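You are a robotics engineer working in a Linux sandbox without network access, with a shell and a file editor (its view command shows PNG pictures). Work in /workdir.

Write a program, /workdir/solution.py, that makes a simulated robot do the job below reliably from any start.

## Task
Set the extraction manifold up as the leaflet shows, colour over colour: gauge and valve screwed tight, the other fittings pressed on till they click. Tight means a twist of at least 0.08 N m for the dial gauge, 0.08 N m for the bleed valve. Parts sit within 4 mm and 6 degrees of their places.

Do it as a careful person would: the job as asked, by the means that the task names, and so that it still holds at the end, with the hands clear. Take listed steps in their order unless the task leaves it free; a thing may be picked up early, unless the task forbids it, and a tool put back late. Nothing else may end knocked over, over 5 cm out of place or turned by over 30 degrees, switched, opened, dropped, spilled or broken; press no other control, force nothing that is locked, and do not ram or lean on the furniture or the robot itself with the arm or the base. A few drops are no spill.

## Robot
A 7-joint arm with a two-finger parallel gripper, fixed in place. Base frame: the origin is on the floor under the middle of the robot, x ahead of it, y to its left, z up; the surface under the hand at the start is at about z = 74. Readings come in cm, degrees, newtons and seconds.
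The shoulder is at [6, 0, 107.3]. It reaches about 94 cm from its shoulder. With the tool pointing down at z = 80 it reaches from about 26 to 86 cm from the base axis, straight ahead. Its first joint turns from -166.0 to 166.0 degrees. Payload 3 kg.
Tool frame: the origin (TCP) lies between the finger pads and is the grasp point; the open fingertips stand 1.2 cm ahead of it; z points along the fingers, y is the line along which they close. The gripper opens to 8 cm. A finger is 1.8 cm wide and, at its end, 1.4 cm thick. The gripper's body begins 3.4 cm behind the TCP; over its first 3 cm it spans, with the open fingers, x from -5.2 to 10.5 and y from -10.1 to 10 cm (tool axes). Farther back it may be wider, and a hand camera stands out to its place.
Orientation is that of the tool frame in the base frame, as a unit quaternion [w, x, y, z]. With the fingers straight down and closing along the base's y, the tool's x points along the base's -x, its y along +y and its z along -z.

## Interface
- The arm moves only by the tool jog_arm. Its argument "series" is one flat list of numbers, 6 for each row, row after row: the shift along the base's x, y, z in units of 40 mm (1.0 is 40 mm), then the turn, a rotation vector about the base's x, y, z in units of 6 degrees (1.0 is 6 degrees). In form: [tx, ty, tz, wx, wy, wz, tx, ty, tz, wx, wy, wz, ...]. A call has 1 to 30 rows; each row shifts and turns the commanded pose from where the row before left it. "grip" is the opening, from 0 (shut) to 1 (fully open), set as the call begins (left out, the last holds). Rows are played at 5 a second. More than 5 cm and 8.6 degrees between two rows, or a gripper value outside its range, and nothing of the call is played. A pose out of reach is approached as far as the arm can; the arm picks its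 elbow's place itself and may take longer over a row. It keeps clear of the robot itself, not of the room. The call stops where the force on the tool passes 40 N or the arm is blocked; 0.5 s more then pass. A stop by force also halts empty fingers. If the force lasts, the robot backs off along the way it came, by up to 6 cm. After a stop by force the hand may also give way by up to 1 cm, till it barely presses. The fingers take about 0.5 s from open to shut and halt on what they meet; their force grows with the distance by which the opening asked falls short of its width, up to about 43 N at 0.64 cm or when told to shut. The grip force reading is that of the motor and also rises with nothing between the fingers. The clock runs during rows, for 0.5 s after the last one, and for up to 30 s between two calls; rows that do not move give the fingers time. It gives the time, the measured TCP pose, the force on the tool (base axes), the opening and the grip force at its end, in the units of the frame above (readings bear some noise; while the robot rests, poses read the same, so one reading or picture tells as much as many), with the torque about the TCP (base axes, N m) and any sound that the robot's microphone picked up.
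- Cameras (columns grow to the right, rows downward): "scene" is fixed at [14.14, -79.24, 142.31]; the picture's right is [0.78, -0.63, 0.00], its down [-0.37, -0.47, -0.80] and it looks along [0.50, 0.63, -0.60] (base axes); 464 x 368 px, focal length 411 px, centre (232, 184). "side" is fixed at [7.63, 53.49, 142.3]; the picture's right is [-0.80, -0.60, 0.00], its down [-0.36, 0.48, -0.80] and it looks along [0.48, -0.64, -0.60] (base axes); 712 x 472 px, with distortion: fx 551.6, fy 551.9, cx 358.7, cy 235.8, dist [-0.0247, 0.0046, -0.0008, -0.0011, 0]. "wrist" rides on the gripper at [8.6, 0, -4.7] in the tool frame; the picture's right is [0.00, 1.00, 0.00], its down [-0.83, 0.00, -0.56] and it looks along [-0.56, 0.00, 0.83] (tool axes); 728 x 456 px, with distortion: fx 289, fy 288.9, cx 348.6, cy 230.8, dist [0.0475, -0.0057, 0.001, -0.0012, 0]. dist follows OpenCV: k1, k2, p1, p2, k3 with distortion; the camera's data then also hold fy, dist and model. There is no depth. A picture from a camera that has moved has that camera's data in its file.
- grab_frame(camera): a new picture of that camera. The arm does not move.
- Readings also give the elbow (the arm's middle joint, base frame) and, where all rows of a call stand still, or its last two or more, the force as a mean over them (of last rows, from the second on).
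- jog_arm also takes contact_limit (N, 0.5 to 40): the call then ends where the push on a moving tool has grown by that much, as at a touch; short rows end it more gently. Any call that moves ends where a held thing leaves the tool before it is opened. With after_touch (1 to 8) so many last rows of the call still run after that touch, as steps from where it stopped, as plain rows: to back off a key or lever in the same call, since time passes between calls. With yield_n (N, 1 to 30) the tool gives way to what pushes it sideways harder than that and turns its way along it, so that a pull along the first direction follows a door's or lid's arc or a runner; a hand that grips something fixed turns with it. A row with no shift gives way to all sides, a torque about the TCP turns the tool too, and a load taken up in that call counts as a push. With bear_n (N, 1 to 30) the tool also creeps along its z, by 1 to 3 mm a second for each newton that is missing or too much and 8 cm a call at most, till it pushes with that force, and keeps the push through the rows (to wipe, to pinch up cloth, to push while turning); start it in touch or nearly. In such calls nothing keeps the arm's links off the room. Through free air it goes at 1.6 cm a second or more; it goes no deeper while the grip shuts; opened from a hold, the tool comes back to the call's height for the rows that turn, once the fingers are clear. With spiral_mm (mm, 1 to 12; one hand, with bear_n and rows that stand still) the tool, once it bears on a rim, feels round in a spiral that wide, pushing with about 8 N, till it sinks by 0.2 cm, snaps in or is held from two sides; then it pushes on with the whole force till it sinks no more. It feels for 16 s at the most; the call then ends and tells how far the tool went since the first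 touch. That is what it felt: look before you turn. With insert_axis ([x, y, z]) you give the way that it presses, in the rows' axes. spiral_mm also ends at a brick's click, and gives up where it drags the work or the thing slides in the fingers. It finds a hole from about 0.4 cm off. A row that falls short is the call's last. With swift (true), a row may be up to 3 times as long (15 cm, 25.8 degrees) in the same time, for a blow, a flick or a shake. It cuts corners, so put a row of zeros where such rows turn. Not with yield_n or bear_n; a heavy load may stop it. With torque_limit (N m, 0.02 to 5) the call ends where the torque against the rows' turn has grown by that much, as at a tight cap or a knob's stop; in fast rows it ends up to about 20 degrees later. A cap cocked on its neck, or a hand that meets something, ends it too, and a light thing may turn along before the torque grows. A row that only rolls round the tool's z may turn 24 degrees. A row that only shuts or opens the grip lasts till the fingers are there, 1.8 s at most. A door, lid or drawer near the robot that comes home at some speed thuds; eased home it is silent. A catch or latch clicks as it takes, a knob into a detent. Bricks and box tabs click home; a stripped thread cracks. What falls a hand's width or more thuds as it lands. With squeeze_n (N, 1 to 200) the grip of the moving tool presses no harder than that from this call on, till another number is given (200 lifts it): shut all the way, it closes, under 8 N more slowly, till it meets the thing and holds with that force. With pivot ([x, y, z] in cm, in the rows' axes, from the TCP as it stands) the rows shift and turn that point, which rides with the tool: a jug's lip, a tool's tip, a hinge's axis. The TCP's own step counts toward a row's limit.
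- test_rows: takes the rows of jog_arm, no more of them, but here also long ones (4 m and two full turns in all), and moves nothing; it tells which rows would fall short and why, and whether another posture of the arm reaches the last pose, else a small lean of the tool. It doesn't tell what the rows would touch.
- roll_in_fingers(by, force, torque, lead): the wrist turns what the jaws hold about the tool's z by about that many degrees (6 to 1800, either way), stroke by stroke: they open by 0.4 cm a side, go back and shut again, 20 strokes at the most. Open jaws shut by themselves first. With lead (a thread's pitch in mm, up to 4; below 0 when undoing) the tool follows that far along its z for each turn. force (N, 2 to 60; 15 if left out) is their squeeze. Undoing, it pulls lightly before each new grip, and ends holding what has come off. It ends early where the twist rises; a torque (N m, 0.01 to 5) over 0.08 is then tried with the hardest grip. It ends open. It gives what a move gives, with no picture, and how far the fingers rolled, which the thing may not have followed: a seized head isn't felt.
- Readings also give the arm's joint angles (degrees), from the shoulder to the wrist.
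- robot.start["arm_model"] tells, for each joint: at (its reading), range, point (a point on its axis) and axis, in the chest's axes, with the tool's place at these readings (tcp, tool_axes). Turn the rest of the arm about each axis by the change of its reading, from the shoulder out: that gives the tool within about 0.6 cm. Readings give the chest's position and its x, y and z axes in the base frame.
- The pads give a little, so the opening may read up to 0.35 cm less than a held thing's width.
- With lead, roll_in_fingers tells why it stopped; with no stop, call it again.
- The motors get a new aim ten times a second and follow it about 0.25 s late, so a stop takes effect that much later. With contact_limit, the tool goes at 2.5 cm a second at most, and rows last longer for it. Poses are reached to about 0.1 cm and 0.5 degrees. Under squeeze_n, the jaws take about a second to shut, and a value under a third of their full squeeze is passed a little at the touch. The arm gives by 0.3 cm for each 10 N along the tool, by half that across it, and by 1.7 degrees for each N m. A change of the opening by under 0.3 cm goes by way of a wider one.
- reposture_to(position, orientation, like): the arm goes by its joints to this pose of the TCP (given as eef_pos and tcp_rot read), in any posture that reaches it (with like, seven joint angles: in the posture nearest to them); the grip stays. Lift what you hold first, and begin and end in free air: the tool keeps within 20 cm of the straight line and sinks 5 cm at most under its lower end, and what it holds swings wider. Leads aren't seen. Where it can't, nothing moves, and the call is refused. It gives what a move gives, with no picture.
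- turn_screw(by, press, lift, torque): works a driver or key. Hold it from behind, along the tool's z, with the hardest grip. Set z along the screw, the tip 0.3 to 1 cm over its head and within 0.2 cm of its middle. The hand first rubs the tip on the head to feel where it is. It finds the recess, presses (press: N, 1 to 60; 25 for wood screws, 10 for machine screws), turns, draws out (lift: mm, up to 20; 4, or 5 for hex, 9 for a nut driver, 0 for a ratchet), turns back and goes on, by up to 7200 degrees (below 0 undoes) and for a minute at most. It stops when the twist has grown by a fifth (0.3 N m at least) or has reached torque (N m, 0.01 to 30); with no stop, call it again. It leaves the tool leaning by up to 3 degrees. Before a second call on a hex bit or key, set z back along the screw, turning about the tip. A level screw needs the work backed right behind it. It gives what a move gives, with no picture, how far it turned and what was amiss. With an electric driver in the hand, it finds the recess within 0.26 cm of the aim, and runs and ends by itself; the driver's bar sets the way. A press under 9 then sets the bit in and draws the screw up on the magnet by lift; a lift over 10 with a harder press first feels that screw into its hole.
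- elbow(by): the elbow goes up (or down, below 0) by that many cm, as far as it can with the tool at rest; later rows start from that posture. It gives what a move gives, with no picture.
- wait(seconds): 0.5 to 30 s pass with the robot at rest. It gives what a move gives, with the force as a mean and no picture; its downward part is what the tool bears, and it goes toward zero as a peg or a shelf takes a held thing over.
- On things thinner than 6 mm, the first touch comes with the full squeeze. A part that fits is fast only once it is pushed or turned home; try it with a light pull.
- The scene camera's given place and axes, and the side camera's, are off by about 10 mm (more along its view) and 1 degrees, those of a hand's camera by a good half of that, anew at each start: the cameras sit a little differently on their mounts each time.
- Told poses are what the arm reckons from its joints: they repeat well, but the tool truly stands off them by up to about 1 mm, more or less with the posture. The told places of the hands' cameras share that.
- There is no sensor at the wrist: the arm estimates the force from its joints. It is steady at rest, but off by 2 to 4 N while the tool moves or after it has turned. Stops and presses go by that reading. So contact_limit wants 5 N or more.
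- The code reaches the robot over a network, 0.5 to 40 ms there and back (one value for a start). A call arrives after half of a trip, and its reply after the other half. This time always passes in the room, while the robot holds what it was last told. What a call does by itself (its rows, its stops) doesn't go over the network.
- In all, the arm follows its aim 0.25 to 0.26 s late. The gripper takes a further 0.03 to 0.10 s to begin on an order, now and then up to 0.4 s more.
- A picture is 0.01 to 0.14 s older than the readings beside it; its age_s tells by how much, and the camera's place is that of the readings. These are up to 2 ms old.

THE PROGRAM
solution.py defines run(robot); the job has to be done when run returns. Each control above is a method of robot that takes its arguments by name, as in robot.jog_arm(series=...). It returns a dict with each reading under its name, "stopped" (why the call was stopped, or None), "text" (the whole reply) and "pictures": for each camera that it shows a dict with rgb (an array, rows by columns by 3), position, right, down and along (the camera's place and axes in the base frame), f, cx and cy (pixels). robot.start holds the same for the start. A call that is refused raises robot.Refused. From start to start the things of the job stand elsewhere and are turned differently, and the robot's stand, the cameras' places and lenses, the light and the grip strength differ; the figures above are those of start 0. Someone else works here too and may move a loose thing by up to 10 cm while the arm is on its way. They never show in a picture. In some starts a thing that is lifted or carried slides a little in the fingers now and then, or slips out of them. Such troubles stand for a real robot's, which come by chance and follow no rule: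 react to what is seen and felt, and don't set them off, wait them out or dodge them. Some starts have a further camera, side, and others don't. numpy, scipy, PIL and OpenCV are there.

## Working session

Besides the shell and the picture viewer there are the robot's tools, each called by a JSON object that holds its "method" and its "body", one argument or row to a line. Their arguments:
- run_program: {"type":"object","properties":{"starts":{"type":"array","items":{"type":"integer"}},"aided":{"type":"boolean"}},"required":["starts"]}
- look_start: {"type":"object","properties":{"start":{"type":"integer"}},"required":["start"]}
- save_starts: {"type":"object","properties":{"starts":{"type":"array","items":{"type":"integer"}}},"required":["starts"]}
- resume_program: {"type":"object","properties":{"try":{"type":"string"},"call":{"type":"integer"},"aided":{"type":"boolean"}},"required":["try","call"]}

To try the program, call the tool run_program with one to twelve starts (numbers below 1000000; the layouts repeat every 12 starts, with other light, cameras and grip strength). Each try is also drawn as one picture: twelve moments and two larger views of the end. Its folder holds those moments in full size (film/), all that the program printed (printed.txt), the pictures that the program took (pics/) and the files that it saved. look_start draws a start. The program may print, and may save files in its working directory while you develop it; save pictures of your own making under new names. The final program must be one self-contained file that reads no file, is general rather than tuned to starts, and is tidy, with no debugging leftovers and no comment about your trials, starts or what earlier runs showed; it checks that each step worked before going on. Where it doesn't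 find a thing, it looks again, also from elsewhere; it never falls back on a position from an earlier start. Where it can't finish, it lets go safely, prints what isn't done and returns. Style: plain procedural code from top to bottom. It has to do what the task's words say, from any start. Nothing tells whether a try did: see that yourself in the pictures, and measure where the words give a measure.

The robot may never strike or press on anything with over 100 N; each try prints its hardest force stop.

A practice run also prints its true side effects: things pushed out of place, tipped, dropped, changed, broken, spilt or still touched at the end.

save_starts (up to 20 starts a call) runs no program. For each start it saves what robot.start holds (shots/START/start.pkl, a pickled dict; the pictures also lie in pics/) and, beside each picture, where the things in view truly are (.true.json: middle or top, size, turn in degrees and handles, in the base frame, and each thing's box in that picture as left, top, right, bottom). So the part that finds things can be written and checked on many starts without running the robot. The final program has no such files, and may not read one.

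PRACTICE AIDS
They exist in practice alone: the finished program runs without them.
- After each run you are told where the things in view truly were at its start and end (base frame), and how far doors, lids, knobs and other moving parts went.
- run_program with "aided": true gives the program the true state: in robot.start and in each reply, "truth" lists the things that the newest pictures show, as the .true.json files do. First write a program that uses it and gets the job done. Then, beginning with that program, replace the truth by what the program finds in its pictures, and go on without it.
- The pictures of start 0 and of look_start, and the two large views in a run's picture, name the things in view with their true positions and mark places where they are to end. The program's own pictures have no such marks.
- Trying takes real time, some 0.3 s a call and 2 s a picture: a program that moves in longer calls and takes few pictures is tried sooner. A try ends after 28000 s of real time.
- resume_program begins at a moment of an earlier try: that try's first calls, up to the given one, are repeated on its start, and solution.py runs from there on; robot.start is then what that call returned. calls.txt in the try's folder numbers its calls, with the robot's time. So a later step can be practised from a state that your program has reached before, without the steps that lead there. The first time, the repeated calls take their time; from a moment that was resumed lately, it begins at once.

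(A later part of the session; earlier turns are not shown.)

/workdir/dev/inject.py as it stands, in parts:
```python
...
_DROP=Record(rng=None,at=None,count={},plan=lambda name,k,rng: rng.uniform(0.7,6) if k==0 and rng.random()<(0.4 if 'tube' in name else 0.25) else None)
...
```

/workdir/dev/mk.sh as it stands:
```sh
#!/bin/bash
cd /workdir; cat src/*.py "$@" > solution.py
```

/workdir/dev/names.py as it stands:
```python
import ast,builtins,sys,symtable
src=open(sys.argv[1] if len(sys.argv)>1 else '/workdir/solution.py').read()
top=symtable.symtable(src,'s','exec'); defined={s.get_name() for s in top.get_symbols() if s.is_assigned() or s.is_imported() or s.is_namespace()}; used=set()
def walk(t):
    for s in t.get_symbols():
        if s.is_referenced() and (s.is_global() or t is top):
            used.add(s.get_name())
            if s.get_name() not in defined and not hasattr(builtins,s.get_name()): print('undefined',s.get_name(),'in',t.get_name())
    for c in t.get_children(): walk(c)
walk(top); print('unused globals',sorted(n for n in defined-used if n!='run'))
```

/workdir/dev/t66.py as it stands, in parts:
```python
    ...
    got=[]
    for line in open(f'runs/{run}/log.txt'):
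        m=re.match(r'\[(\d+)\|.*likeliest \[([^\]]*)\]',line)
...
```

```bash
cd /workdir && grep -c "DROP" runs/*/log.txt | grep -v ":0" | sed 's/runs\///; s/\/log.txt//' | tr '\n' ' '; echo; grep -h "SKIP" runs/*/printed.txt | sort | uniq -c; grep -H "SKIP" runs/*/printed.txt | sed 's/runs\///; s/\/printed.txt//' | tr '\n' ' '; ls runs/04[4-8]*/ | head -30; grep -h "TRUTH" runs/04[4-8]*/log.txt | grep -v "rack\|lid\|gasket" | grep -v " [0-9]$" | head -20 | cut -c1-140
```

```text
024_start12:5 025_start24:3 025_start25:5 025_start26:2 025_start27:2 025_start29:1 026_start12:1 026_start13:1 026_start14:1 026_start15:1 026_start16:2 026_start17:2 026_start18:2 026_start19:1 026_start20:2 026_start21:1 026_start22:1 026_start23:1 027_start14:4 027_start15:3 027_start16:3 027_start17:3 027_start18:1 027_start20:3 027_start21:1 027_start23:3 057_start12:2 057_start13:2 057_start14:2 057_start15:2 057_start16:2 057_start17:2 057_start19:1 057_start20:2 
      2 SKIP blue cartridge
      1 SKIP blue tube
      2 SKIP gauge
      5 SKIP green cartridge
      3 SKIP green stopcock
      4 SKIP green tube
      1 SKIP lid
      5 SKIP nipple
      2 SKIP red stopcock
      2 SKIP red tube
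      1 SKIP right stopper
      3 SKIP yellow tube
019_start1:SKIP nipple 019_start1:SKIP green stopcock 019_start1:SKIP green cartridge 019_start2:SKIP lid 019_start3:SKIP nipple 019_start4:SKIP nipple 019_start5:SKIP yellow tube 019_start5:SKIP nipple 019_start5:SKIP green stopcock 019_start5:SKIP green cartridge 019_start6:SKIP nipple 021_start5:SKIP green cartridge 021_start5:SKIP blue cartridge 022_start13:SKIP right stopper 022_start19:SKIP green stopcock 022_start19:SKIP green cartridge 022_start19:SKIP blue cartridge 022_start21:SKIP gauge 024_start12:SKIP gauge 024_start12:SKIP red stopcock 025_start24:SKIP green tube 025_start24:SKIP yellow tube 025_start25:SKIP green tube 025_start25:SKIP blue tube 025_start25:SKIP red stopcock 025_start25:SKIP green cartridge 025_start26:SKIP red tube 025_start26:SKIP green tube 025_start26:SKIP yellow tube 025_start27:SKIP red tube 025_start27:SKIP green tube runs/044_start1076/:
calls.txt
film
film.png
pics
printed.txt
solution.py

runs/045_start1076/:
calls.txt
film
film.png
pics
printed.txt
solution.py

runs/046_start1082/:
calls.txt
film
film.png
pics
printed.txt
solution.py

runs/047_start53/:
calls.txt
film
film.png
log.txt
pics
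[274|560]    TRUTH valve [59.8, -62.0, 78.1] -137.0 -> [50.7, 19.9, 75.0] 87.0 67
[318|645]    TRUTH valve [59.5, -15.6, 90.8] 57.0 -> [41.9, -61.7, 75.7] 46.0 180
[360|738]    TRUTH valve [42.0, -61.8, 78.7] 46.0 -> [50.1, 18.7, 75.0] -125.0 67
[404|826]    TRUTH valve [59.5, -15.6, 90.9] -155.0 -> [58.8, 52.5, 75.2] -47.0 90
```

```bash
cd /workdir && cat > dev/x.py <<'E'

_DROP.plan=lambda name,k,rng: rng.uniform(0.7,6.5) if k==0 and name not in ('rack','lid','gasket') and rng.random()<0.5 else None
_steps=leaflet_steps
def leaflet_steps():
    return [s for s in _steps() if 'tube' not in s.part.name and 'cartridge' not in s.part.name]
E
dev/mk.sh dev/log.py dev/inject.py dev/x.py
```

```text
(no output)
```

{"method": "run_program", "body": {
  "starts": [5004,5005,5006,5007,5008,5009,5010,5013],
  "aided": true
}}

```text
start 5004: the program ran to its end; ended at 872 s after 359 calls; force stops 0; side effects: none; picture: runs/062_start5004/film.png
truly, at the start (base frame, cm): manifold tank middle [61.6, -10.1, 79.7], turned -110.0 degrees; collection rack middle [69.9, 18.8, 78.9], turned -88.0 degrees; tank gasket middle [56.4, 15.0, 74.5], turned -99.0 degrees; manifold lid middle [70.5, -36.2, 77.0], turned -108.0 degrees; red banded tube middle [85.6, 14.4, 78.9], turned -101.0 degrees; yellow banded tube middle [87.2, 23.1, 78.9], turned -101.0 degrees; green banded tube middle [84.8, 10.1, 78.9], turned -101.0 degrees; blue banded tube middle [86.4, 18.7, 78.9], turned -101.0 degrees; dial gauge middle [55.3, -33.6, 77.1], turned -113.0 degrees; bleed valve middle [52.3, -40.8, 76.9], turned -113.0 degrees; hose nipple middle [50.6, -44.8, 77.4], turned -113.0 degrees; port stopper middle [43.9, -46.8, 76.5], turned -113.0 degrees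; port stopper middle [48.9, -48.9, 76.5], turned -113.0 degrees; red stopcock middle [48.6, -34.5, 77.2], turned -113.0 degrees; yellow stopcock middle [45.2, -42.6, 77.2], turned -113.0 degrees; green stopcock middle [50.3, -30.4, 77.2], turned -113.0 degrees
truly, at the end (base frame, cm): manifold tank middle [61.6, -10.1, 79.7], turned -110.0 degrees; collection rack middle [61.8, -10.1, 79.9], turned -110.0 degrees; tank gasket middle [61.7, -10.0, 85.3], turned -110.0 degrees; manifold lid middle [61.7, -10.1, 86.3], turned -110.0 degrees; red banded tube middle [85.6, 14.4, 78.9], turned -101.0 degrees; yellow banded tube middle [87.2, 23.1, 78.9], turned -101.0 degrees; green banded tube middle [84.8, 10.1, 78.9], turned -101.0 degrees; blue banded tube middle [86.4, 18.7, 78.9], turned -101.0 degrees; dial gauge middle [66.7, -4.3, 89.0], turned -102.0 degrees; bleed valve middle [63.2, -14.3, 88.8], turned 132.0 degrees; hose nipple middle [61.5, -19.0, 89.3], turned -110.0 degrees; port stopper middle [60.2, -22.7, 74.6], turned -157.0 degrees; port stopper middle [57.1, -17.0, 88.4], turned -19.0 degrees; red stopcock middle [61.0, -4.8, 89.1], turned -110.0 degrees; yellow stopcock middle [59.9, -7.8, 89.1], turned -110.0 degrees; green stopcock middle [58.8, -10.8, 89.1], turned -109.0 degrees
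Trouble: the valve slipped out of the fingers.
Trouble: the left stopper slipped out of the fingers.
Trouble: the hand met something on its way.
Trouble: the hand met something on its way.
Trouble: the hand met something on its way.
Trouble: the hand met something on its way.
Trouble: the hand met something on its way.
Trouble: the hand met something on its way.
SKIP left stopper
Trouble: the yellow stopcock slipped out of the fingers.
Trouble: the green stopcock slipped out of the fingers.

start 5005: the program ran to its end; ended at 1489 s after 552 calls; force stops 0; side effects: none; picture: runs/062_start5005/film.png
truly, at the start (base frame, cm): manifold tank middle [54.4, -11.4, 79.7], turned -95.0 degrees; collection rack middle [69.3, 13.5, 78.9], turned -90.0 degrees; tank gasket middle [47.6, 17.5, 74.5], turned -102.0 degrees; manifold lid middle [69.1, -39.1, 77.0], turned -96.0 degrees; red banded tube middle [85.1, 14.2, 78.9], turned -95.0 degrees; yellow banded tube middle [85.9, 23.0, 78.9], turned -95.0 degrees; green banded tube middle [84.7, 9.8, 78.9], turned -95.0 degrees; blue banded tube middle [85.5, 18.6, 78.9], turned -95.0 degrees; dial gauge middle [58.0, -30.1, 77.1], turned -101.0 degrees; bleed valve middle [56.5, -37.8, 76.9], turned -101.0 degrees; hose nipple middle [55.7, -42.1, 77.4], turned -101.0 degrees; port stopper middle [49.5, -45.4, 76.5], turned -101.0 degrees; port stopper middle [54.8, -46.4, 76.5], turned -101.0 degrees; red stopcock middle [51.6, -32.4, 77.2], turned -101.0 degrees; yellow stopcock middle [49.9, -41.0, 77.2], turned -101.0 degrees; green stopcock middle [52.4, -28.1, 77.2], turned -101.0 degrees
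truly, at the end (base frame, cm): manifold tank middle [54.4, -11.4, 79.7], turned -96.0 degrees; collection rack middle [54.5, -11.4, 79.9], turned -95.0 degrees; tank gasket middle [54.4, -11.4, 85.3], turned -95.0 degrees; manifold lid middle [54.5, -11.5, 86.3], turned -96.0 degrees; red banded tube middle [85.1, 14.2, 78.9], turned -95.0 degrees; yellow banded tube middle [85.9, 23.0, 78.9], turned -95.0 degrees; green banded tube middle [84.7, 9.8, 78.9], turned -95.0 degrees; blue banded tube middle [85.5, 18.6, 78.9], turned -95.0 degrees; dial gauge middle [58.0, -4.6, 89.0], turned -179.0 degrees; bleed valve middle [57.0, -15.1, 88.8], turned -98.0 degrees; hose nipple middle [56.5, -20.1, 89.3], turned -96.0 degrees; port stopper middle [48.1, -25.6, 74.6], turned -41.0 degrees; port stopper middle [51.7, -19.2, 88.4], turned -96.0 degrees; red stopcock middle [52.6, -6.4, 89.1], turned -96.0 degrees; yellow stopcock middle [52.3, -9.6, 89.1], turned -96.0 degrees; green stopcock middle [51.9, -12.8, 89.1], turned -96.0 degrees
Trouble: the rack slipped out of the fingers.
Trouble: the valve slipped out of the fingers.
Trouble: the left stopper slipped out of the fingers.
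Trouble: the hand met something on its way.
Trouble: the fingers did not get round the left stopper.
Trouble: the fingers did not get round the left stopper.
Trouble: the hand met something on its way.
Trouble: the fingers did not get round the left stopper.
Trouble: the fingers closed to 0.0 cm, which is not the left stopper.
SKIP left stopper
Trouble: the blue stopcock slipped out of the fingers.
Trouble: the fingers closed to 1.04 cm, which is not the blue stopcock.
Trouble: the blue stopcock slipped out of the fingers.
Trouble: the blue stopcock slipped out of the fingers.
Trouble: the fingers closed to 1.13 cm, which is not the blue stopcock.
Trouble: the hand met something on its way.
Trouble: the hand met something on its way.
SKIP blue stopcock

start 5006: the program ran to its end; ended at 1234 s after 569 calls; force stops 0; side effects: spe plug on the floor; picture: runs/062_start5006/film.png
truly, at the start (base frame, cm): manifold tank middle [59.5, -10.9, 79.7], turned -74.0 degrees; collection rack middle [69.1, 14.8, 78.9], turned -90.0 degrees; tank gasket middle [55.0, 19.0, 74.5], turned -102.0 degrees; manifold lid middle [70.9, -38.9, 77.0], turned -94.0 degrees; red banded tube middle [83.9, 11.1, 78.9], turned -84.0 degrees; yellow banded tube middle [83.0, 19.9, 78.9], turned -84.0 degrees; green banded tube middle [84.3, 6.7, 78.9], turned -84.0 degrees; blue banded tube middle [83.4, 15.5, 78.9], turned -84.0 degrees; dial gauge middle [49.2, -28.7, 77.1], turned -71.0 degrees; bleed valve middle [51.7, -36.1, 76.9], turned -71.0 degrees; hose nipple middle [53.1, -40.2, 77.4], turned -71.0 degrees; port stopper middle [49.4, -46.1, 76.5], turned -71.0 degrees; port stopper middle [54.5, -44.4, 76.5], turned -71.0 degrees; red stopcock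 middle [44.8, -33.8, 77.2], turned -71.0 degrees; yellow stopcock middle [47.6, -42.1, 77.2], turned -71.0 degrees; green stopcock middle [43.4, -29.6, 77.2], turned -71.0 degrees
truly, at the end (base frame, cm): manifold tank middle [59.5, -10.9, 79.7], turned -74.0 degrees; collection rack middle [59.7, -11.0, 79.9], turned -74.0 degrees; tank gasket middle [59.5, -11.0, 85.3], turned -74.0 degrees; manifold lid middle [59.6, -11.0, 86.3], turned -74.0 degrees; red banded tube middle [83.9, 11.1, 78.9], turned -84.0 degrees; yellow banded tube middle [83.0, 19.9, 78.9], turned -84.0 degrees; green banded tube middle [84.3, 6.7, 78.9], turned -84.0 degrees; blue banded tube middle [83.4, 15.5, 78.9], turned -84.0 degrees; dial gauge middle [60.3, -3.3, 89.0], turned -67.0 degrees; bleed valve middle [63.2, -13.5, 88.8], turned 26.0 degrees; hose nipple middle [64.6, -18.3, 89.3], turned -74.0 degrees; port stopper middle [93.4, 48.6, 0.6], turned -116.0 degrees; port stopper middle [59.9, -19.2, 88.4], turned -55.0 degrees; red stopcock middle [55.9, -7.1, 89.1], turned -74.0 degrees; yellow stopcock middle [56.8, -10.1, 89.1], turned -74.0 degrees; green stopcock middle [57.7, -13.2, 89.1], turned -69.0 degrees
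Trouble: the valve slipped out of the fingers.
Trouble: the left stopper slipped out of the fingers.
Trouble: the left stopper slipped out of the fingers.
Trouble: the left stopper is nowhere to be seen.
Trouble: the left stopper is nowhere to be seen.
SKIP left stopper
Trouble: the right stopper slipped out of the fingers.
Trouble: the red stopcock slipped out of the fingers.
Trouble: the hand met something on its way.
Trouble: the blue stopcock slipped out of the fingers.

start 5007: the program ran to its end; ended at 1731 s after 596 calls; force stops 0; side effects: none; picture: runs/062_start5007/film.png
truly, at the start (base frame, cm): manifold tank middle [59.6, -10.2, 79.7], turned -94.0 degrees; collection rack middle [68.4, 15.3, 78.9], turned -88.0 degrees; tank gasket middle [43.1, 10.3, 74.5], turned -94.0 degrees; manifold lid middle [67.9, -38.8, 77.0], turned -114.0 degrees; red banded tube middle [86.0, 16.8, 78.9], turned -71.0 degrees; yellow banded tube middle [83.1, 25.1, 78.9], turned -71.0 degrees; green banded tube middle [87.5, 12.7, 78.9], turned -71.0 degrees; blue banded tube middle [84.5, 21.0, 78.9], turned -71.0 degrees; dial gauge middle [52.6, -28.2, 77.1], turned -102.0 degrees; bleed valve middle [50.9, -35.8, 76.9], turned -102.0 degrees; hose nipple middle [50.0, -40.1, 77.4], turned -102.0 degrees; port stopper middle [43.8, -43.3, 76.5], turned -102.0 degrees; port stopper middle [49.0, -44.4, 76.5], turned -102.0 degrees; red stopcock middle [46.2, -30.3, 77.2], turned -102.0 degrees; yellow stopcock middle [44.3, -38.9, 77.2], turned -102.0 degrees; green stopcock middle [47.1, -26.0, 77.2], turned -102.0 degrees
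truly, at the end (base frame, cm): manifold tank middle [59.6, -10.2, 79.7], turned -94.0 degrees; collection rack middle [59.7, -10.2, 79.9], turned -94.0 degrees; tank gasket middle [59.7, -10.1, 85.3], turned -94.0 degrees; manifold lid middle [59.6, -10.1, 86.3], turned -94.0 degrees; red banded tube middle [86.0, 16.8, 78.9], turned -71.0 degrees; yellow banded tube middle [83.1, 25.1, 78.9], turned -71.0 degrees; green banded tube middle [87.5, 12.7, 78.9], turned -71.0 degrees; blue banded tube middle [84.5, 21.0, 78.9], turned -71.0 degrees; dial gauge middle [62.9, -3.1, 89.0], turned -177.0 degrees; bleed valve middle [64.7, -22.3, 75.0], turned -112.0 degrees; hose nipple middle [61.8, -18.7, 89.3], turned -95.0 degrees; port stopper middle [58.2, -2.0, 88.4], turned 173.0 degrees; port stopper middle [57.0, -18.0, 88.4], turned 51.0 degrees; red stopcock middle [57.5, -5.2, 89.1], turned -95.0 degrees; yellow stopcock middle [57.8, -8.8, 89.2], turned 4.0 degrees; green stopcock middle [58.0, -23.6, 74.5], turned 83.0 degrees
Trouble: the valve slipped out of the fingers.
Trouble: the hand met something on its way.
Trouble: the hand met something on its way.
Trouble: the hand met something on its way.
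Trouble: the hand met something on its way.
Trouble: the hand met something on its way.
Trouble: the hand met something on its way.
SKIP valve
Trouble: the hand met something on its way.
Trouble: the hand met something on its way.
Trouble: the left stopper slipped out of the fingers.
Trouble: the right stopper slipped out of the fingers.
Trouble: the red stopcock slipped out of the fingers.
Trouble: the yellow stopcock slipped out of the fingers.
Trouble: the fingers closed to 1.06 cm, which is not the yellow stopcock.
Trouble: the yellow stopcock does not stay in one place.
Trouble: the yellow stopcock does not stay in one place.
Trouble: the yellow stopcock does not stay in one place.
Trouble: the yellow stopcock does not stay in one place.
Trouble: the yellow stopcock does not stay in one place.
SKIP yellow stopcock
Trouble: the hand met something on its way.
Trouble: the hand met something on its way.
Trouble: the hand met something on its way.
Trouble: the hand met something on its way.
Trouble: the hand met something on its way.
Trouble: the hand met something on its way.
Trouble: the hand met something on its way.
SKIP green stopcock

start 5008: the program ran to its end; ended at 1264 s after 559 calls; force stops 1, the hardest at 40 N; side effects: none; picture: runs/062_start5008/film.png
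truly, at the start (base frame, cm): manifold tank middle [56.8, -9.4, 79.7], turned -70.0 degrees; collection rack middle [68.5, 17.8, 78.9], turned -93.0 degrees; tank gasket middle [52.9, 16.8, 74.5], turned -73.0 degrees; manifold lid middle [69.6, -37.5, 77.0], turned -117.0 degrees; red banded tube middle [86.1, 16.2, 78.9], turned -77.0 degrees; yellow banded tube middle [84.1, 24.8, 78.9], turned -77.0 degrees; green banded tube middle [87.1, 11.9, 78.9], turned -77.0 degrees; blue banded tube middle [85.1, 20.5, 78.9], turned -77.0 degrees; dial gauge middle [54.9, -29.9, 77.1], turned -103.0 degrees; bleed valve middle [53.1, -37.5, 76.9], turned -103.0 degrees; hose nipple middle [52.1, -41.8, 77.4], turned -103.0 degrees; port stopper middle [45.8, -44.8, 76.5], turned -103.0 degrees; port stopper middle [51.1, -46.1, 76.5], turned -103.0 degrees; red stopcock middle [48.5, -31.9, 77.2], turned -103.0 degrees; yellow stopcock middle [46.4, -40.5, 77.2], turned -103.0 degrees; green stopcock middle [49.5, -27.6, 77.2], turned -103.0 degrees
truly, at the end (base frame, cm): manifold tank middle [56.8, -9.5, 79.7], turned -70.0 degrees; collection rack middle [56.8, -9.5, 79.9], turned -70.0 degrees; tank gasket middle [56.7, -9.4, 85.3], turned -71.0 degrees; manifold lid middle [56.7, -9.6, 86.3], turned -70.0 degrees; red banded tube middle [86.1, 16.2, 78.9], turned -77.0 degrees; yellow banded tube middle [84.1, 24.8, 78.9], turned -77.0 degrees; green banded tube middle [87.1, 11.9, 78.9], turned -77.0 degrees; blue banded tube middle [85.1, 20.5, 78.9], turned -77.0 degrees; dial gauge middle [56.9, -1.8, 89.0], turned -132.0 degrees; bleed valve middle [60.5, -11.8, 88.8], turned 73.0 degrees; hose nipple middle [62.2, -16.5, 89.3], turned -84.0 degrees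; port stopper middle [52.2, -2.7, 88.4], turned -160.0 degrees; port stopper middle [57.5, -17.8, 88.4], turned -70.0 degrees; red stopcock middle [52.8, -5.9, 89.1], turned -71.0 degrees; yellow stopcock middle [53.9, -8.9, 89.1], turned -70.0 degrees; green stopcock middle [55.0, -11.9, 89.1], turned -74.0 degrees
Trouble: the hand met something on its way.
Trouble: the gauge slipped out of the fingers.
Trouble: the valve slipped out of the fingers.
Trouble: the fingers did not get round the valve.
Trouble: the fingers did not get round the valve.
Trouble: the nipple slipped out of the fingers.
Trouble: the hand met something on its way.

start 5009: the program ran to its end; ended at 872 s after 373 calls; force stops 0; side effects: none; picture: runs/062_start5009/film.png
truly, at the start (base frame, cm): manifold tank middle [58.2, -11.5, 79.7], turned -109.0 degrees; collection rack middle [69.1, 16.1, 78.9], turned -100.0 degrees; tank gasket middle [44.4, 15.9, 74.5], turned -84.0 degrees; manifold lid middle [71.4, -38.6, 77.0], turned -92.0 degrees; red banded tube middle [86.0, 13.3, 78.9], turned -77.0 degrees; yellow banded tube middle [84.0, 21.9, 78.9], turned -77.0 degrees; green banded tube middle [87.0, 9.0, 78.9], turned -77.0 degrees; blue banded tube middle [85.0, 17.6, 78.9], turned -77.0 degrees; dial gauge middle [58.3, -31.2, 77.1], turned -111.0 degrees; bleed valve middle [55.5, -38.5, 76.9], turned -111.0 degrees; hose nipple middle [53.9, -42.6, 77.4], turned -111.0 degrees; port stopper middle [47.3, -44.7, 76.5], turned -111.0 degrees; port stopper middle [52.3, -46.7, 76.5], turned -111.0 degrees; red stopcock middle [51.7, -32.2, 77.2], turned -111.0 degrees; yellow stopcock middle [48.5, -40.4, 77.2], turned -111.0 degrees; green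 stopcock middle [53.3, -28.2, 77.2], turned -111.0 degrees
truly, at the end (base frame, cm): manifold tank middle [58.2, -11.5, 79.7], turned -109.0 degrees; collection rack middle [58.3, -11.4, 79.9], turned -109.0 degrees; tank gasket middle [58.2, -11.4, 85.3], turned -109.0 degrees; manifold lid middle [58.3, -11.4, 86.3], turned -109.0 degrees; red banded tube middle [86.0, 13.3, 78.9], turned -77.0 degrees; yellow banded tube middle [84.0, 21.9, 78.9], turned -77.0 degrees; green banded tube middle [87.0, 9.0, 78.9], turned -77.0 degrees; blue banded tube middle [85.0, 17.6, 78.9], turned -77.0 degrees; dial gauge middle [63.3, -5.6, 89.0], turned -77.0 degrees; bleed valve middle [59.8, -15.6, 88.8], turned -125.0 degrees; hose nipple middle [58.2, -20.3, 89.3], turned -109.0 degrees; port stopper middle [56.0, -23.0, 74.6], turned -123.0 degrees; port stopper middle [53.7, -18.4, 88.4], turned -19.0 degrees; red stopcock middle [57.5, -6.1, 89.1], turned -109.0 degrees; yellow stopcock middle [56.5, -9.1, 89.1], turned -110.0 degrees; green stopcock middle [55.4, -12.2, 89.1], turned -109.0 degrees
Trouble: the gauge slipped out of the fingers.
Trouble: the valve slipped out of the fingers.
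Trouble: the hand met something on its way.
Trouble: the left stopper slipped out of the fingers.
Trouble: the hand met something on its way.
Trouble: the hand met something on its way.
Trouble: the hand met something on its way.
Trouble: the hand met something on its way.
Trouble: the hand met something on its way.
Trouble: the hand met something on its way.
SKIP left stopper
Trouble: the yellow stopcock slipped out of the fingers.

start 5010: the program ran to its end; ended at 1487 s after 597 calls; force stops 0; side effects: none; picture: runs/062_start5010/film.png
truly, at the start (base frame, cm): manifold tank middle [56.7, -11.1, 79.7], turned -62.0 degrees; collection rack middle [67.9, 16.5, 78.9], turned -90.0 degrees; tank gasket middle [50.4, 18.9, 74.5], turned -90.0 degrees; manifold lid middle [74.3, -34.6, 77.0], turned -89.0 degrees; red banded tube middle [85.2, 16.8, 78.9], turned -80.0 degrees; yellow banded tube middle [83.7, 25.5, 78.9], turned -80.0 degrees; green banded tube middle [86.0, 12.5, 78.9], turned -80.0 degrees; blue banded tube middle [84.5, 21.1, 78.9], turned -80.0 degrees; dial gauge middle [59.4, -32.6, 77.1], turned -89.0 degrees; bleed valve middle [59.6, -40.4, 76.9], turned -89.0 degrees; hose nipple middle [59.7, -44.8, 77.4], turned -89.0 degrees; port stopper middle [54.3, -49.3, 76.5], turned -89.0 degrees; port stopper middle [59.7, -49.2, 76.5], turned -89.0 degrees; red stopcock middle [53.7, -36.1, 77.2], turned -89.0 degrees; yellow stopcock middle [53.8, -44.9, 77.2], turned -89.0 degrees; green stopcock middle [53.6, -31.7, 77.2], turned -89.0 degrees
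truly, at the end (base frame, cm): manifold tank middle [56.7, -11.1, 79.7], turned -62.0 degrees; collection rack middle [56.9, -11.2, 79.9], turned -62.0 degrees; tank gasket middle [56.8, -11.1, 85.3], turned -62.0 degrees; manifold lid middle [56.8, -11.2, 86.3], turned -62.0 degrees; red banded tube middle [85.2, 16.8, 78.9], turned -80.0 degrees; yellow banded tube middle [83.7, 25.5, 78.9], turned -80.0 degrees; green banded tube middle [86.0, 12.5, 78.9], turned -80.0 degrees; blue banded tube middle [84.5, 21.1, 78.9], turned -80.0 degrees; dial gauge middle [55.8, -3.5, 89.0], turned -141.0 degrees; bleed valve middle [60.9, -12.9, 88.8], turned -56.0 degrees; hose nipple middle [63.2, -17.3, 89.3], turned -62.0 degrees; port stopper middle [51.2, -5.1, 88.4], turned -152.0 degrees; port stopper middle [58.8, -19.2, 88.4], turned -61.0 degrees; red stopcock middle [55.3, 23.9, 75.2], turned -94.0 degrees; yellow stopcock middle [53.9, -10.9, 89.1], turned -62.0 degrees; green stopcock middle [55.4, -13.8, 89.1], turned -60.0 degrees
Trouble: the gauge slipped out of the fingers.
Trouble: the hand met something on its way.
Trouble: the hand met something on its way.
Trouble: the left stopper slipped out of the fingers.
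Trouble: the right stopper slipped out of the fingers.
Trouble: the red stopcock slipped out of the fingers.
Trouble: the fingers closed to 1.13 cm, which is not the red stopcock.
Trouble: the fingers closed to 1.13 cm, which is not the red stopcock.
Trouble: the fingers closed to 1.14 cm, which is not the red stopcock.
Trouble: the fingers closed to 1.13 cm, which is not the red stopcock.
Trouble: the fingers closed to 1.13 cm, which is not the red stopcock.
Trouble: the fingers closed to 1.13 cm, which is not the red stopcock.
SKIP red stopcock
Trouble: the yellow stopcock slipped out of the fingers.
Trouble: the green stopcock slipped out of the fingers.
Trouble: the blue stopcock slipped out of the fingers.

start 5013: the program ran to its end; ended at 1057 s after 490 calls; force stops 0; side effects: none; picture: runs/062_start5013/film.png
truly, at the start (base frame, cm): manifold tank middle [55.7, -9.8, 79.7], turned -94.0 degrees; collection rack middle [69.9, 9.8, 78.9], turned -90.0 degrees; tank gasket middle [55.3, 15.7, 74.5], turned -88.0 degrees; manifold lid middle [64.7, -39.4, 77.0], turned -86.0 degrees; red banded tube middle [84.2, 15.5, 78.9], turned -88.0 degrees; yellow banded tube middle [83.8, 24.3, 78.9], turned -88.0 degrees; green banded tube middle [84.3, 11.1, 78.9], turned -88.0 degrees; blue banded tube middle [84.0, 19.9, 78.9], turned -88.0 degrees; dial gauge middle [53.6, -27.8, 77.1], turned -108.0 degrees; bleed valve middle [51.1, -35.2, 76.9], turned -108.0 degrees; hose nipple middle [49.7, -39.3, 77.4], turned -108.0 degrees; port stopper middle [43.2, -41.8, 76.5], turned -108.0 degrees; port stopper middle [48.4, -43.5, 76.5], turned -108.0 degrees; red stopcock middle [47.0, -29.2, 77.2], turned -108.0 degrees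; yellow stopcock middle [44.2, -37.5, 77.2], turned -108.0 degrees; green stopcock middle [48.3, -25.0, 77.2], turned -108.0 degrees
truly, at the end (base frame, cm): manifold tank middle [55.7, -9.8, 79.7], turned -94.0 degrees; collection rack middle [55.8, -9.9, 79.9], turned -94.0 degrees; tank gasket middle [55.6, -9.8, 85.3], turned -94.0 degrees; manifold lid middle [55.7, -9.9, 86.3], turned -94.0 degrees; red banded tube middle [84.2, 15.5, 78.9], turned -88.0 degrees; yellow banded tube middle [83.8, 24.3, 78.9], turned -88.0 degrees; green banded tube middle [84.3, 11.1, 78.9], turned -88.0 degrees; blue banded tube middle [84.0, 19.9, 78.9], turned -88.0 degrees; dial gauge middle [59.1, -2.9, 89.0], turned 160.0 degrees; bleed valve middle [58.3, -13.5, 88.8], turned -109.0 degrees; hose nipple middle [57.9, -18.5, 89.3], turned -157.0 degrees; port stopper middle [54.3, -1.8, 88.4], turned 13.0 degrees; port stopper middle [53.2, -17.7, 88.4], turned 12.0 degrees; red stopcock middle [53.7, -4.9, 89.1], turned -94.0 degrees; yellow stopcock middle [53.4, -8.1, 89.1], turned -95.0 degrees; green stopcock middle [53.2, -11.3, 89.1], turned -95.0 degrees
Trouble: the gauge slipped out of the fingers.
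Trouble: the valve slipped out of the fingers.
Trouble: the nipple slipped out of the fingers.
Trouble: the left stopper slipped out of the fingers.
Trouble: the right stopper slipped out of the fingers.
Trouble: the yellow stopcock slipped out of the fingers.
Trouble: the hand met something on its way.
```

```bash
cd /workdir && f(){ awk -v p="mount $2" 'index($0,p){on=1} on&&/mount /&&!index($0,p){on=0} on' runs/$1/log.txt | grep " \* \| ! \|TRUTH\|sink" | grep -v "width\|find_stray\|untwist" | sed 's/jog_arm stopped.*got//; s/  */ /g' | cut -c1-135 | head -$3; }; f 062_start5010 "red stopcock" 14; echo; f 062_start5007 "yellow stopcock" 22; echo; f 062_start5005 "blue stopcock" 30
```

```text
[275|638] * DROP red stopcock 4.8
[278|643] ! bring red stopcock the red stopcock slipped out of the fingers
[280|647] TRUTH red stopcock [53.7, -36.0, 80.2] -89.0 -> [40.0, -27.2, 75.2] -82.0 90
[287|665] * likeliest [ 40. -27.2 74.7] tilt 92 bear 7 sup 0.42 true ([40.0, -27.2, 75.2], -82.0, 90) cpu 17.2
[295|702] ! pick red stopcock the fingers closed to 1.13 cm, which is not the red stopcock
[299|712] TRUTH red stopcock [40.0, -27.2, 75.2] -82.0 -> [40.1, -26.6, 75.2] -84.0 90
[309|733] * likeliest [ 40.2 -26.6 74.7] tilt 92 bear 7 sup 0.56 true ([40.1, -26.6, 75.2], -84.0, 90) cpu 15.9
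[319|786] * picked w 1.1 loose heading 39 slant 93 lean 0 room 0.11 [-65.55 -1.36]
[319|786] * lay_down red stopcock
[327|807] TRUTH red stopcock [40.1, -26.2, 78.2] -84.0 -> [47.8, 15.9, 75.2] -90.0 90
[334|825] * likeliest [47.8 16. 74.8] tilt 91 bear -1 sup 0.45 true ([47.8, 15.9, 75.2], -90.0, 90) cpu 16.9
[342|861] ! pick red stopcock the fingers closed to 1.13 cm, which is not the red stopcock
[350|879] ! pick red stopcock the fingers closed to 1.14 cm, which is not the red stopcock
[358|898] ! pick red stopcock the fingers closed to 1.13 cm, which is not the red stopcock

[337|780] * DROP yellow stopcock 4.2
[340|784] ! bring yellow stopcock the yellow stopcock slipped out of the fingers
[342|787] TRUTH yellow stopcock [44.3, -38.9, 80.2] -102.0 -> [45.9, -26.9, 77.2] -124.0 90
[350|811] * likeliest [ 45.8 -26.8 77.3] tilt 73 bear 149 sup 0.27 true ([45.9, -26.9, 77.2], -124.0, 90) cpu 16.7
[350|811] * inspected [ 45. -26. 77.] False
[355|835] * likeliest [ 64.2 -22.8 74.9] tilt 91 bear 26 sup 0.27 true ([45.9, -26.9, 77.2], -124.0, 90) cpu 13.0
[355|835] * inspected [ 65. -22. 75.] False
[367|886] * likeliest [ 46. -26.9 77.6] tilt 91 bear 153 sup 0.3 true ([45.9, -26.9, 77.2], -124.0, 90) cpu 16.1
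[383|958] * likeliest [ 45.6 -26.8 78.2] tilt 137 bear -136 sup 0.26 true ([45.9, -26.9, 77.2], -124.0, 90) cpu 16.6
[383|958] * inspected [ 45. -26. 77.] False
[388|982] * likeliest [ 64.1 -22.8 74.7] tilt 88 bear 26 sup 0.24 true ([45.9, -26.9, 77.2], -124.0, 90) cpu 12.9
[388|982] * inspected [ 65. -22. 75.] False
[400|1033] * likeliest [ 46.1 -26.6 77.5] tilt 86 bear 160 sup 0.32 true ([45.9, -26.9, 77.2], -124.0, 90) cpu 17.3
[403|1060] * short w 5 (row 5: joint 6, 7 at its end (1 is at the shoulder); short by 2.3 cm and 0.0 degrees) [-86.7, 24.2, 47.3, 159.8
[415|1092] * likeliest [ 45.6 -26.7 78.2] tilt 138 bear -130 sup 0.25 true ([45.9, -26.9, 77.2], -124.0, 90) cpu 16.0
[415|1092] * inspected [ 45. -26. 77.] False
[420|1115] * likeliest [ 64.2 -22.8 75. ] tilt 91 bear 27 sup 0.26 true ([45.9, -26.9, 77.2], -124.0, 90) cpu 12.5
[420|1115] * inspected [ 65. -22. 75.] False
[432|1166] * likeliest [ 45.8 -26.8 77.3] tilt 72 bear 148 sup 0.31 true ([45.9, -26.9, 77.2], -124.0, 90) cpu 14.7
[440|1198] ! pick yellow stopcock the fingers closed to 1.06 cm, which is not the yellow stopcock
[444|1208] TRUTH yellow stopcock [45.9, -26.9, 77.2] -124.0 -> [47.3, -27.9, 76.5] -124.0 90
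[444|1208] TRUTH green stopcock [47.1, -26.0, 77.2] -102.0 -> [58.0, -23.6, 74.5] 83.0 90

[407|1001] * likeliest [ 50.7 -37.3 77.3] tilt 29 bear -128 sup 0.86 true cpu 14.4
[417|1039] * DROP blue stopcock 4.1
[420|1044] ! bring blue stopcock the blue stopcock slipped out of the fingers
[429|1066] * likeliest [ 44.2 -43.6 74.6] tilt 91 bear 64 sup 0.73 true cpu 12.0
[439|1119] * picked w 1.1 loose heading 89 slant 91 lean 0 room 0.08 [215.73 -1.27]
[439|1119] * lay_down blue stopcock
[454|1160] * likeliest [49.7 19. 74.6] tilt 92 bear -32 sup 0.69 true cpu 12.3
[462|1193] ! pick blue stopcock the fingers closed to 1.04 cm, which is not the blue stopcock
[474|1218] * likeliest [49.1 19.8 74.6] tilt 92 bear -51 sup 0.7 true cpu 14.6
[483|1252] * picked w 2.26 heading -72 slant 67 lean 25 room 0.11 [82.66 -0.34]
[483|1252] * lay_down blue stopcock
[484|1255] ! lay_down blue stopcock the blue stopcock slipped out of the fingers
[493|1275] * likeliest [48.8 27.3 74.6] tilt 91 bear 110 sup 0.81 true cpu 13.5
[502|1308] * picked w 2.26 heading 80 slant 52 lean 40 room 0.07 [145.18 -0.01]
[504|1313] ! bring blue stopcock the blue stopcock slipped out of the fingers
[513|1338] * likeliest [52.8 11.2 74.8] tilt 90 bear -63 sup 0.48 true cpu 16.0
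[528|1395] * likeliest [52.9 11.3 74.7] tilt 90 bear -71 sup 0.4 true cpu 16.4
[536|1436] ! pick blue stopcock the fingers closed to 1.13 cm, which is not the blue stopcock
[547|1458] * likeliest [49.5 1.5 75.5] tilt 3 bear 53 sup 0.49 true cpu 16.3
[549|1482] ! hover_over blue stopcock the hand met something on its way
[550|1483] ! hover_over blue stopcock the hand met something on its way
[550|1483] ! mount blue stopcock the blue stopcock could not be put in its place
[550|1483] * SKIP blue stopcock
```

```bash
cd /workdir && for r in 5008 5010 5013 5009 5006; do echo == $r; grep -B2 "hand met\|passed 40\|over 40\|40 N" runs/062_start$r/log.txt | sed 's/jog_arm stopped.*got/touch/; s/  */ /g' | cut -c1-150 | head -9; done
```

```text
== 5008
[56|107] picked w 1.19 heading 92 slant 0 lean 0 room 0.67 [0. 0.3]
[60|112] g fit gasket 0.66 d [-0. 0. -0.01 0.15 0.01 -0.02] err [-0.1 -0.03 -0.05] yaw -0.3 tilt 0.2/0
[65|120] jog_arm stopped in row 10: the force on the tool passed its limit at 40 N (the readings are from after the stop); the commanded pose is now t
--
[112|194] * width 4.03 -> 5.02
[113|196] * width 5.02 -> 3.94
[113|196] ! bring gauge the hand met something on its way
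--
[510|1189] * width 2.26 -> 3.25
== 5010
[175|460] * width 1.34 -> 2.35
[176|462] * width 2.35 -> 0.74
[176|462] ! bring nipple the hand met something on its way
--
[178|462] stays fit lid 0.82 d [-0.01 0.02 -0.01 0.04 0.01 0.05] err [ 0.01 -0.07 -0.06] yaw 0.2 tilt 0.5/0
[179|464] touch ['heard: snap'] F [-1.5, -0.7, 1.4] w 0.74 []
[179|464] ! sink nipple the hand met something on its way
== 5013
[465|1025] * width 2.28 -> 3.29
[466|1026] * width 3.29 -> 1.1
[466|1026] ! bring blue stopcock the hand met something on its way
== 5009
[203|520] * width 1.36 -> 2.36
[204|521] * width 2.36 -> 0.77
[204|521] ! bring nipple the hand met something on its way
--
[232|563] * likeliest [ 56. -22.9 74.6] tilt 89 bear -35 sup 0.85 true ([56.0, -23.0, 74.6], -123.0, 90) cpu 5.0
[235|590] touch [] F [-2.6, -2.2, 2.5] w 4.06 []
[235|590] ! hover_over left stopper the hand met something on its way
[236|600] touch [] F [-1.5, -1.5, 3.9] w 4.06 []
[236|600] ! hover_over left stopper the hand met something on its way
== 5006
[515|1127] * width 2.24 -> 3.24
[516|1128] * width 3.24 -> 1.08
[516|1128] ! bring green stopcock the hand met something on its way
```

```bash
cd /workdir && awk -F'[][|]' '$2>=56 && $2<=76' runs/062_start5008/log.txt | sed 's/  */ /g' | cut -c1-330; awk '$1>=57 && $1<=72' runs/062_start5008/joints.txt | cut -d'|' -f1,2; grep -l "40 N" runs/0[3-6]*/log.txt
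```

```text
[56|107] g fit gasket 0.66 d [-0.03 0.04 0.03 0.53 0.06 0.01] err [-0.09 -0. -0.03] yaw 0.0 tilt 0.3/0
[56|107] picked w 1.19 heading 92 slant 0 lean 0 room 0.67 [0. 0.3]
[60|112] g fit gasket 0.66 d [-0. 0. -0.01 0.15 0.01 -0.02] err [-0.1 -0.03 -0.05] yaw -0.3 tilt 0.2/0
[65|120] jog_arm stopped in row 10: the force on the tool passed its limit at 40 N (the readings are from after the stop); the commanded pose is now the measured one [] F [0.2, 1.9, -0.9] w 1.19 []
[67|123] hooked [-0.16 0.05 0.04 0.2 -0.28 -0.11]
[69|126] TRUTH gasket [56.8, -9.5, 87.2] -70.0 -> [56.8, -9.3, 85.3] -70.0 0
[69|126] in_place fit gasket 0.70 d [-0.13 -0.02 0.02 -0.09 0.02 -0.02] err [-0.02 -0.06 0.07] yaw -0.2 tilt 0.1/0
[69|126] in_place err [ 0.11 -0.04 0.05] yaw -0.2 tilt 0.0/0
[69|126] mount lid
[71|130] stays fit gasket 0.90 d [ 0.06 0.03 -0.02 0. -0.03 -0.04] err [ 0.05 -0.02 0.04] yaw -0.3 tilt 0.1/0
[73|133] stays fit lid 0.89 d [ 0.04 -0.03 0.01 0.03 -0.06 -0.03] err [-0.06 0. -0.05] yaw -0.1 tilt 0.1/0
[75|136] stays fit lid 0.84 d [-0.01 -0.03 0.04 -0.06 -0.07 0.02] err [-0.07 -0.02 -0.01] yaw -0.1 tilt 0.2/0
57 jog_arm 48.79 12.96 83.89 92 | 41.4 11.1 -22.7 147.2 10.9 23.1 -98.0 
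58 jog_arm 52.89 -13.51 89.82 124 | 26.2 8.7 -41.4 139.3 9.5 34.9 -132.4 
59 jog_arm 52.92 -13.45 88.5 124 | 25.2 11.0 -40.0 139.3 12.4 33.2 -134.4 
61 jog_arm 52.6 -14.05 88.18 125 | 22.6 10.7 -38.4 140.3 17.5 31.3 -140.0 
62 jog_arm 52.64 -14.08 87.1 125 | 21.6 12.5 -37.0 140.2 20.0 30.1 -141.8 
63 jog_arm 52.92 -13.35 87.09 124 | 22.2 12.7 -36.7 139.9 19.6 30.3 -140.5 
64 jog_arm 52.98 -13.27 86.96 124 | 24.1 13.6 -38.2 139.1 15.3 31.7 -136.2 
65 jog_arm 52.91 -13.32 86.73 124 | 23.9 13.8 -38.0 139.4 15.6 30.8 -136.5 
66 jog_arm 52.91 -13.32 86.72 124 | 23.9 13.8 -38.0 139.4 15.6 30.8 -136.5 
67 jog_arm 52.91 -13.32 91.23 124 | 26.2 6.2 -41.5 139.2 6.1 36.5 -129.8 
68 jog_arm 52.9 -13.51 96.58 34 | 26.4 -2.2 -42.6 137.5 -1.8 44.1 -34.6 
70 jog_arm 51.99 -10.97 98.87 121 | 35.2 -9.6 -48.4 139.1 -9.6 47.7 -115.9 
72 jog_arm 70.61 -37.69 89.5 91 | -3.4 55.6 -41.2 71.8 36.7 65.7 -109.8 
runs/049_start2009/log.txt
runs/062_start5008/log.txt
```

```bash
cd /workdir && cp dev/solution_060.py solution.py && wc solution.py src/*.py && python3 dev/names.py && ls
```

```text
  1860  12025  90583 solution.py
    15     73    521 src/a_head.py
    85    791   4677 src/b_models.py
   115    457   3714 src/c_geom.py
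   215   1617  11812 src/d_fit.py
    98    617   4892 src/e_search.py
   187   1043   7967 src/f_arm.py
   201   1185   8978 src/g_look.py
   311   2231  16729 src/g_stray.py
   633   4011  31293 src/h_job.py
  3720  24050 181166 total
unused globals []
dev
o.png
pics
runs
shots
solution.py
src
src_v1
src_v2
src_v3
src_v4
src_v5
src_v6
src_v7
src_v8
start0
v
```

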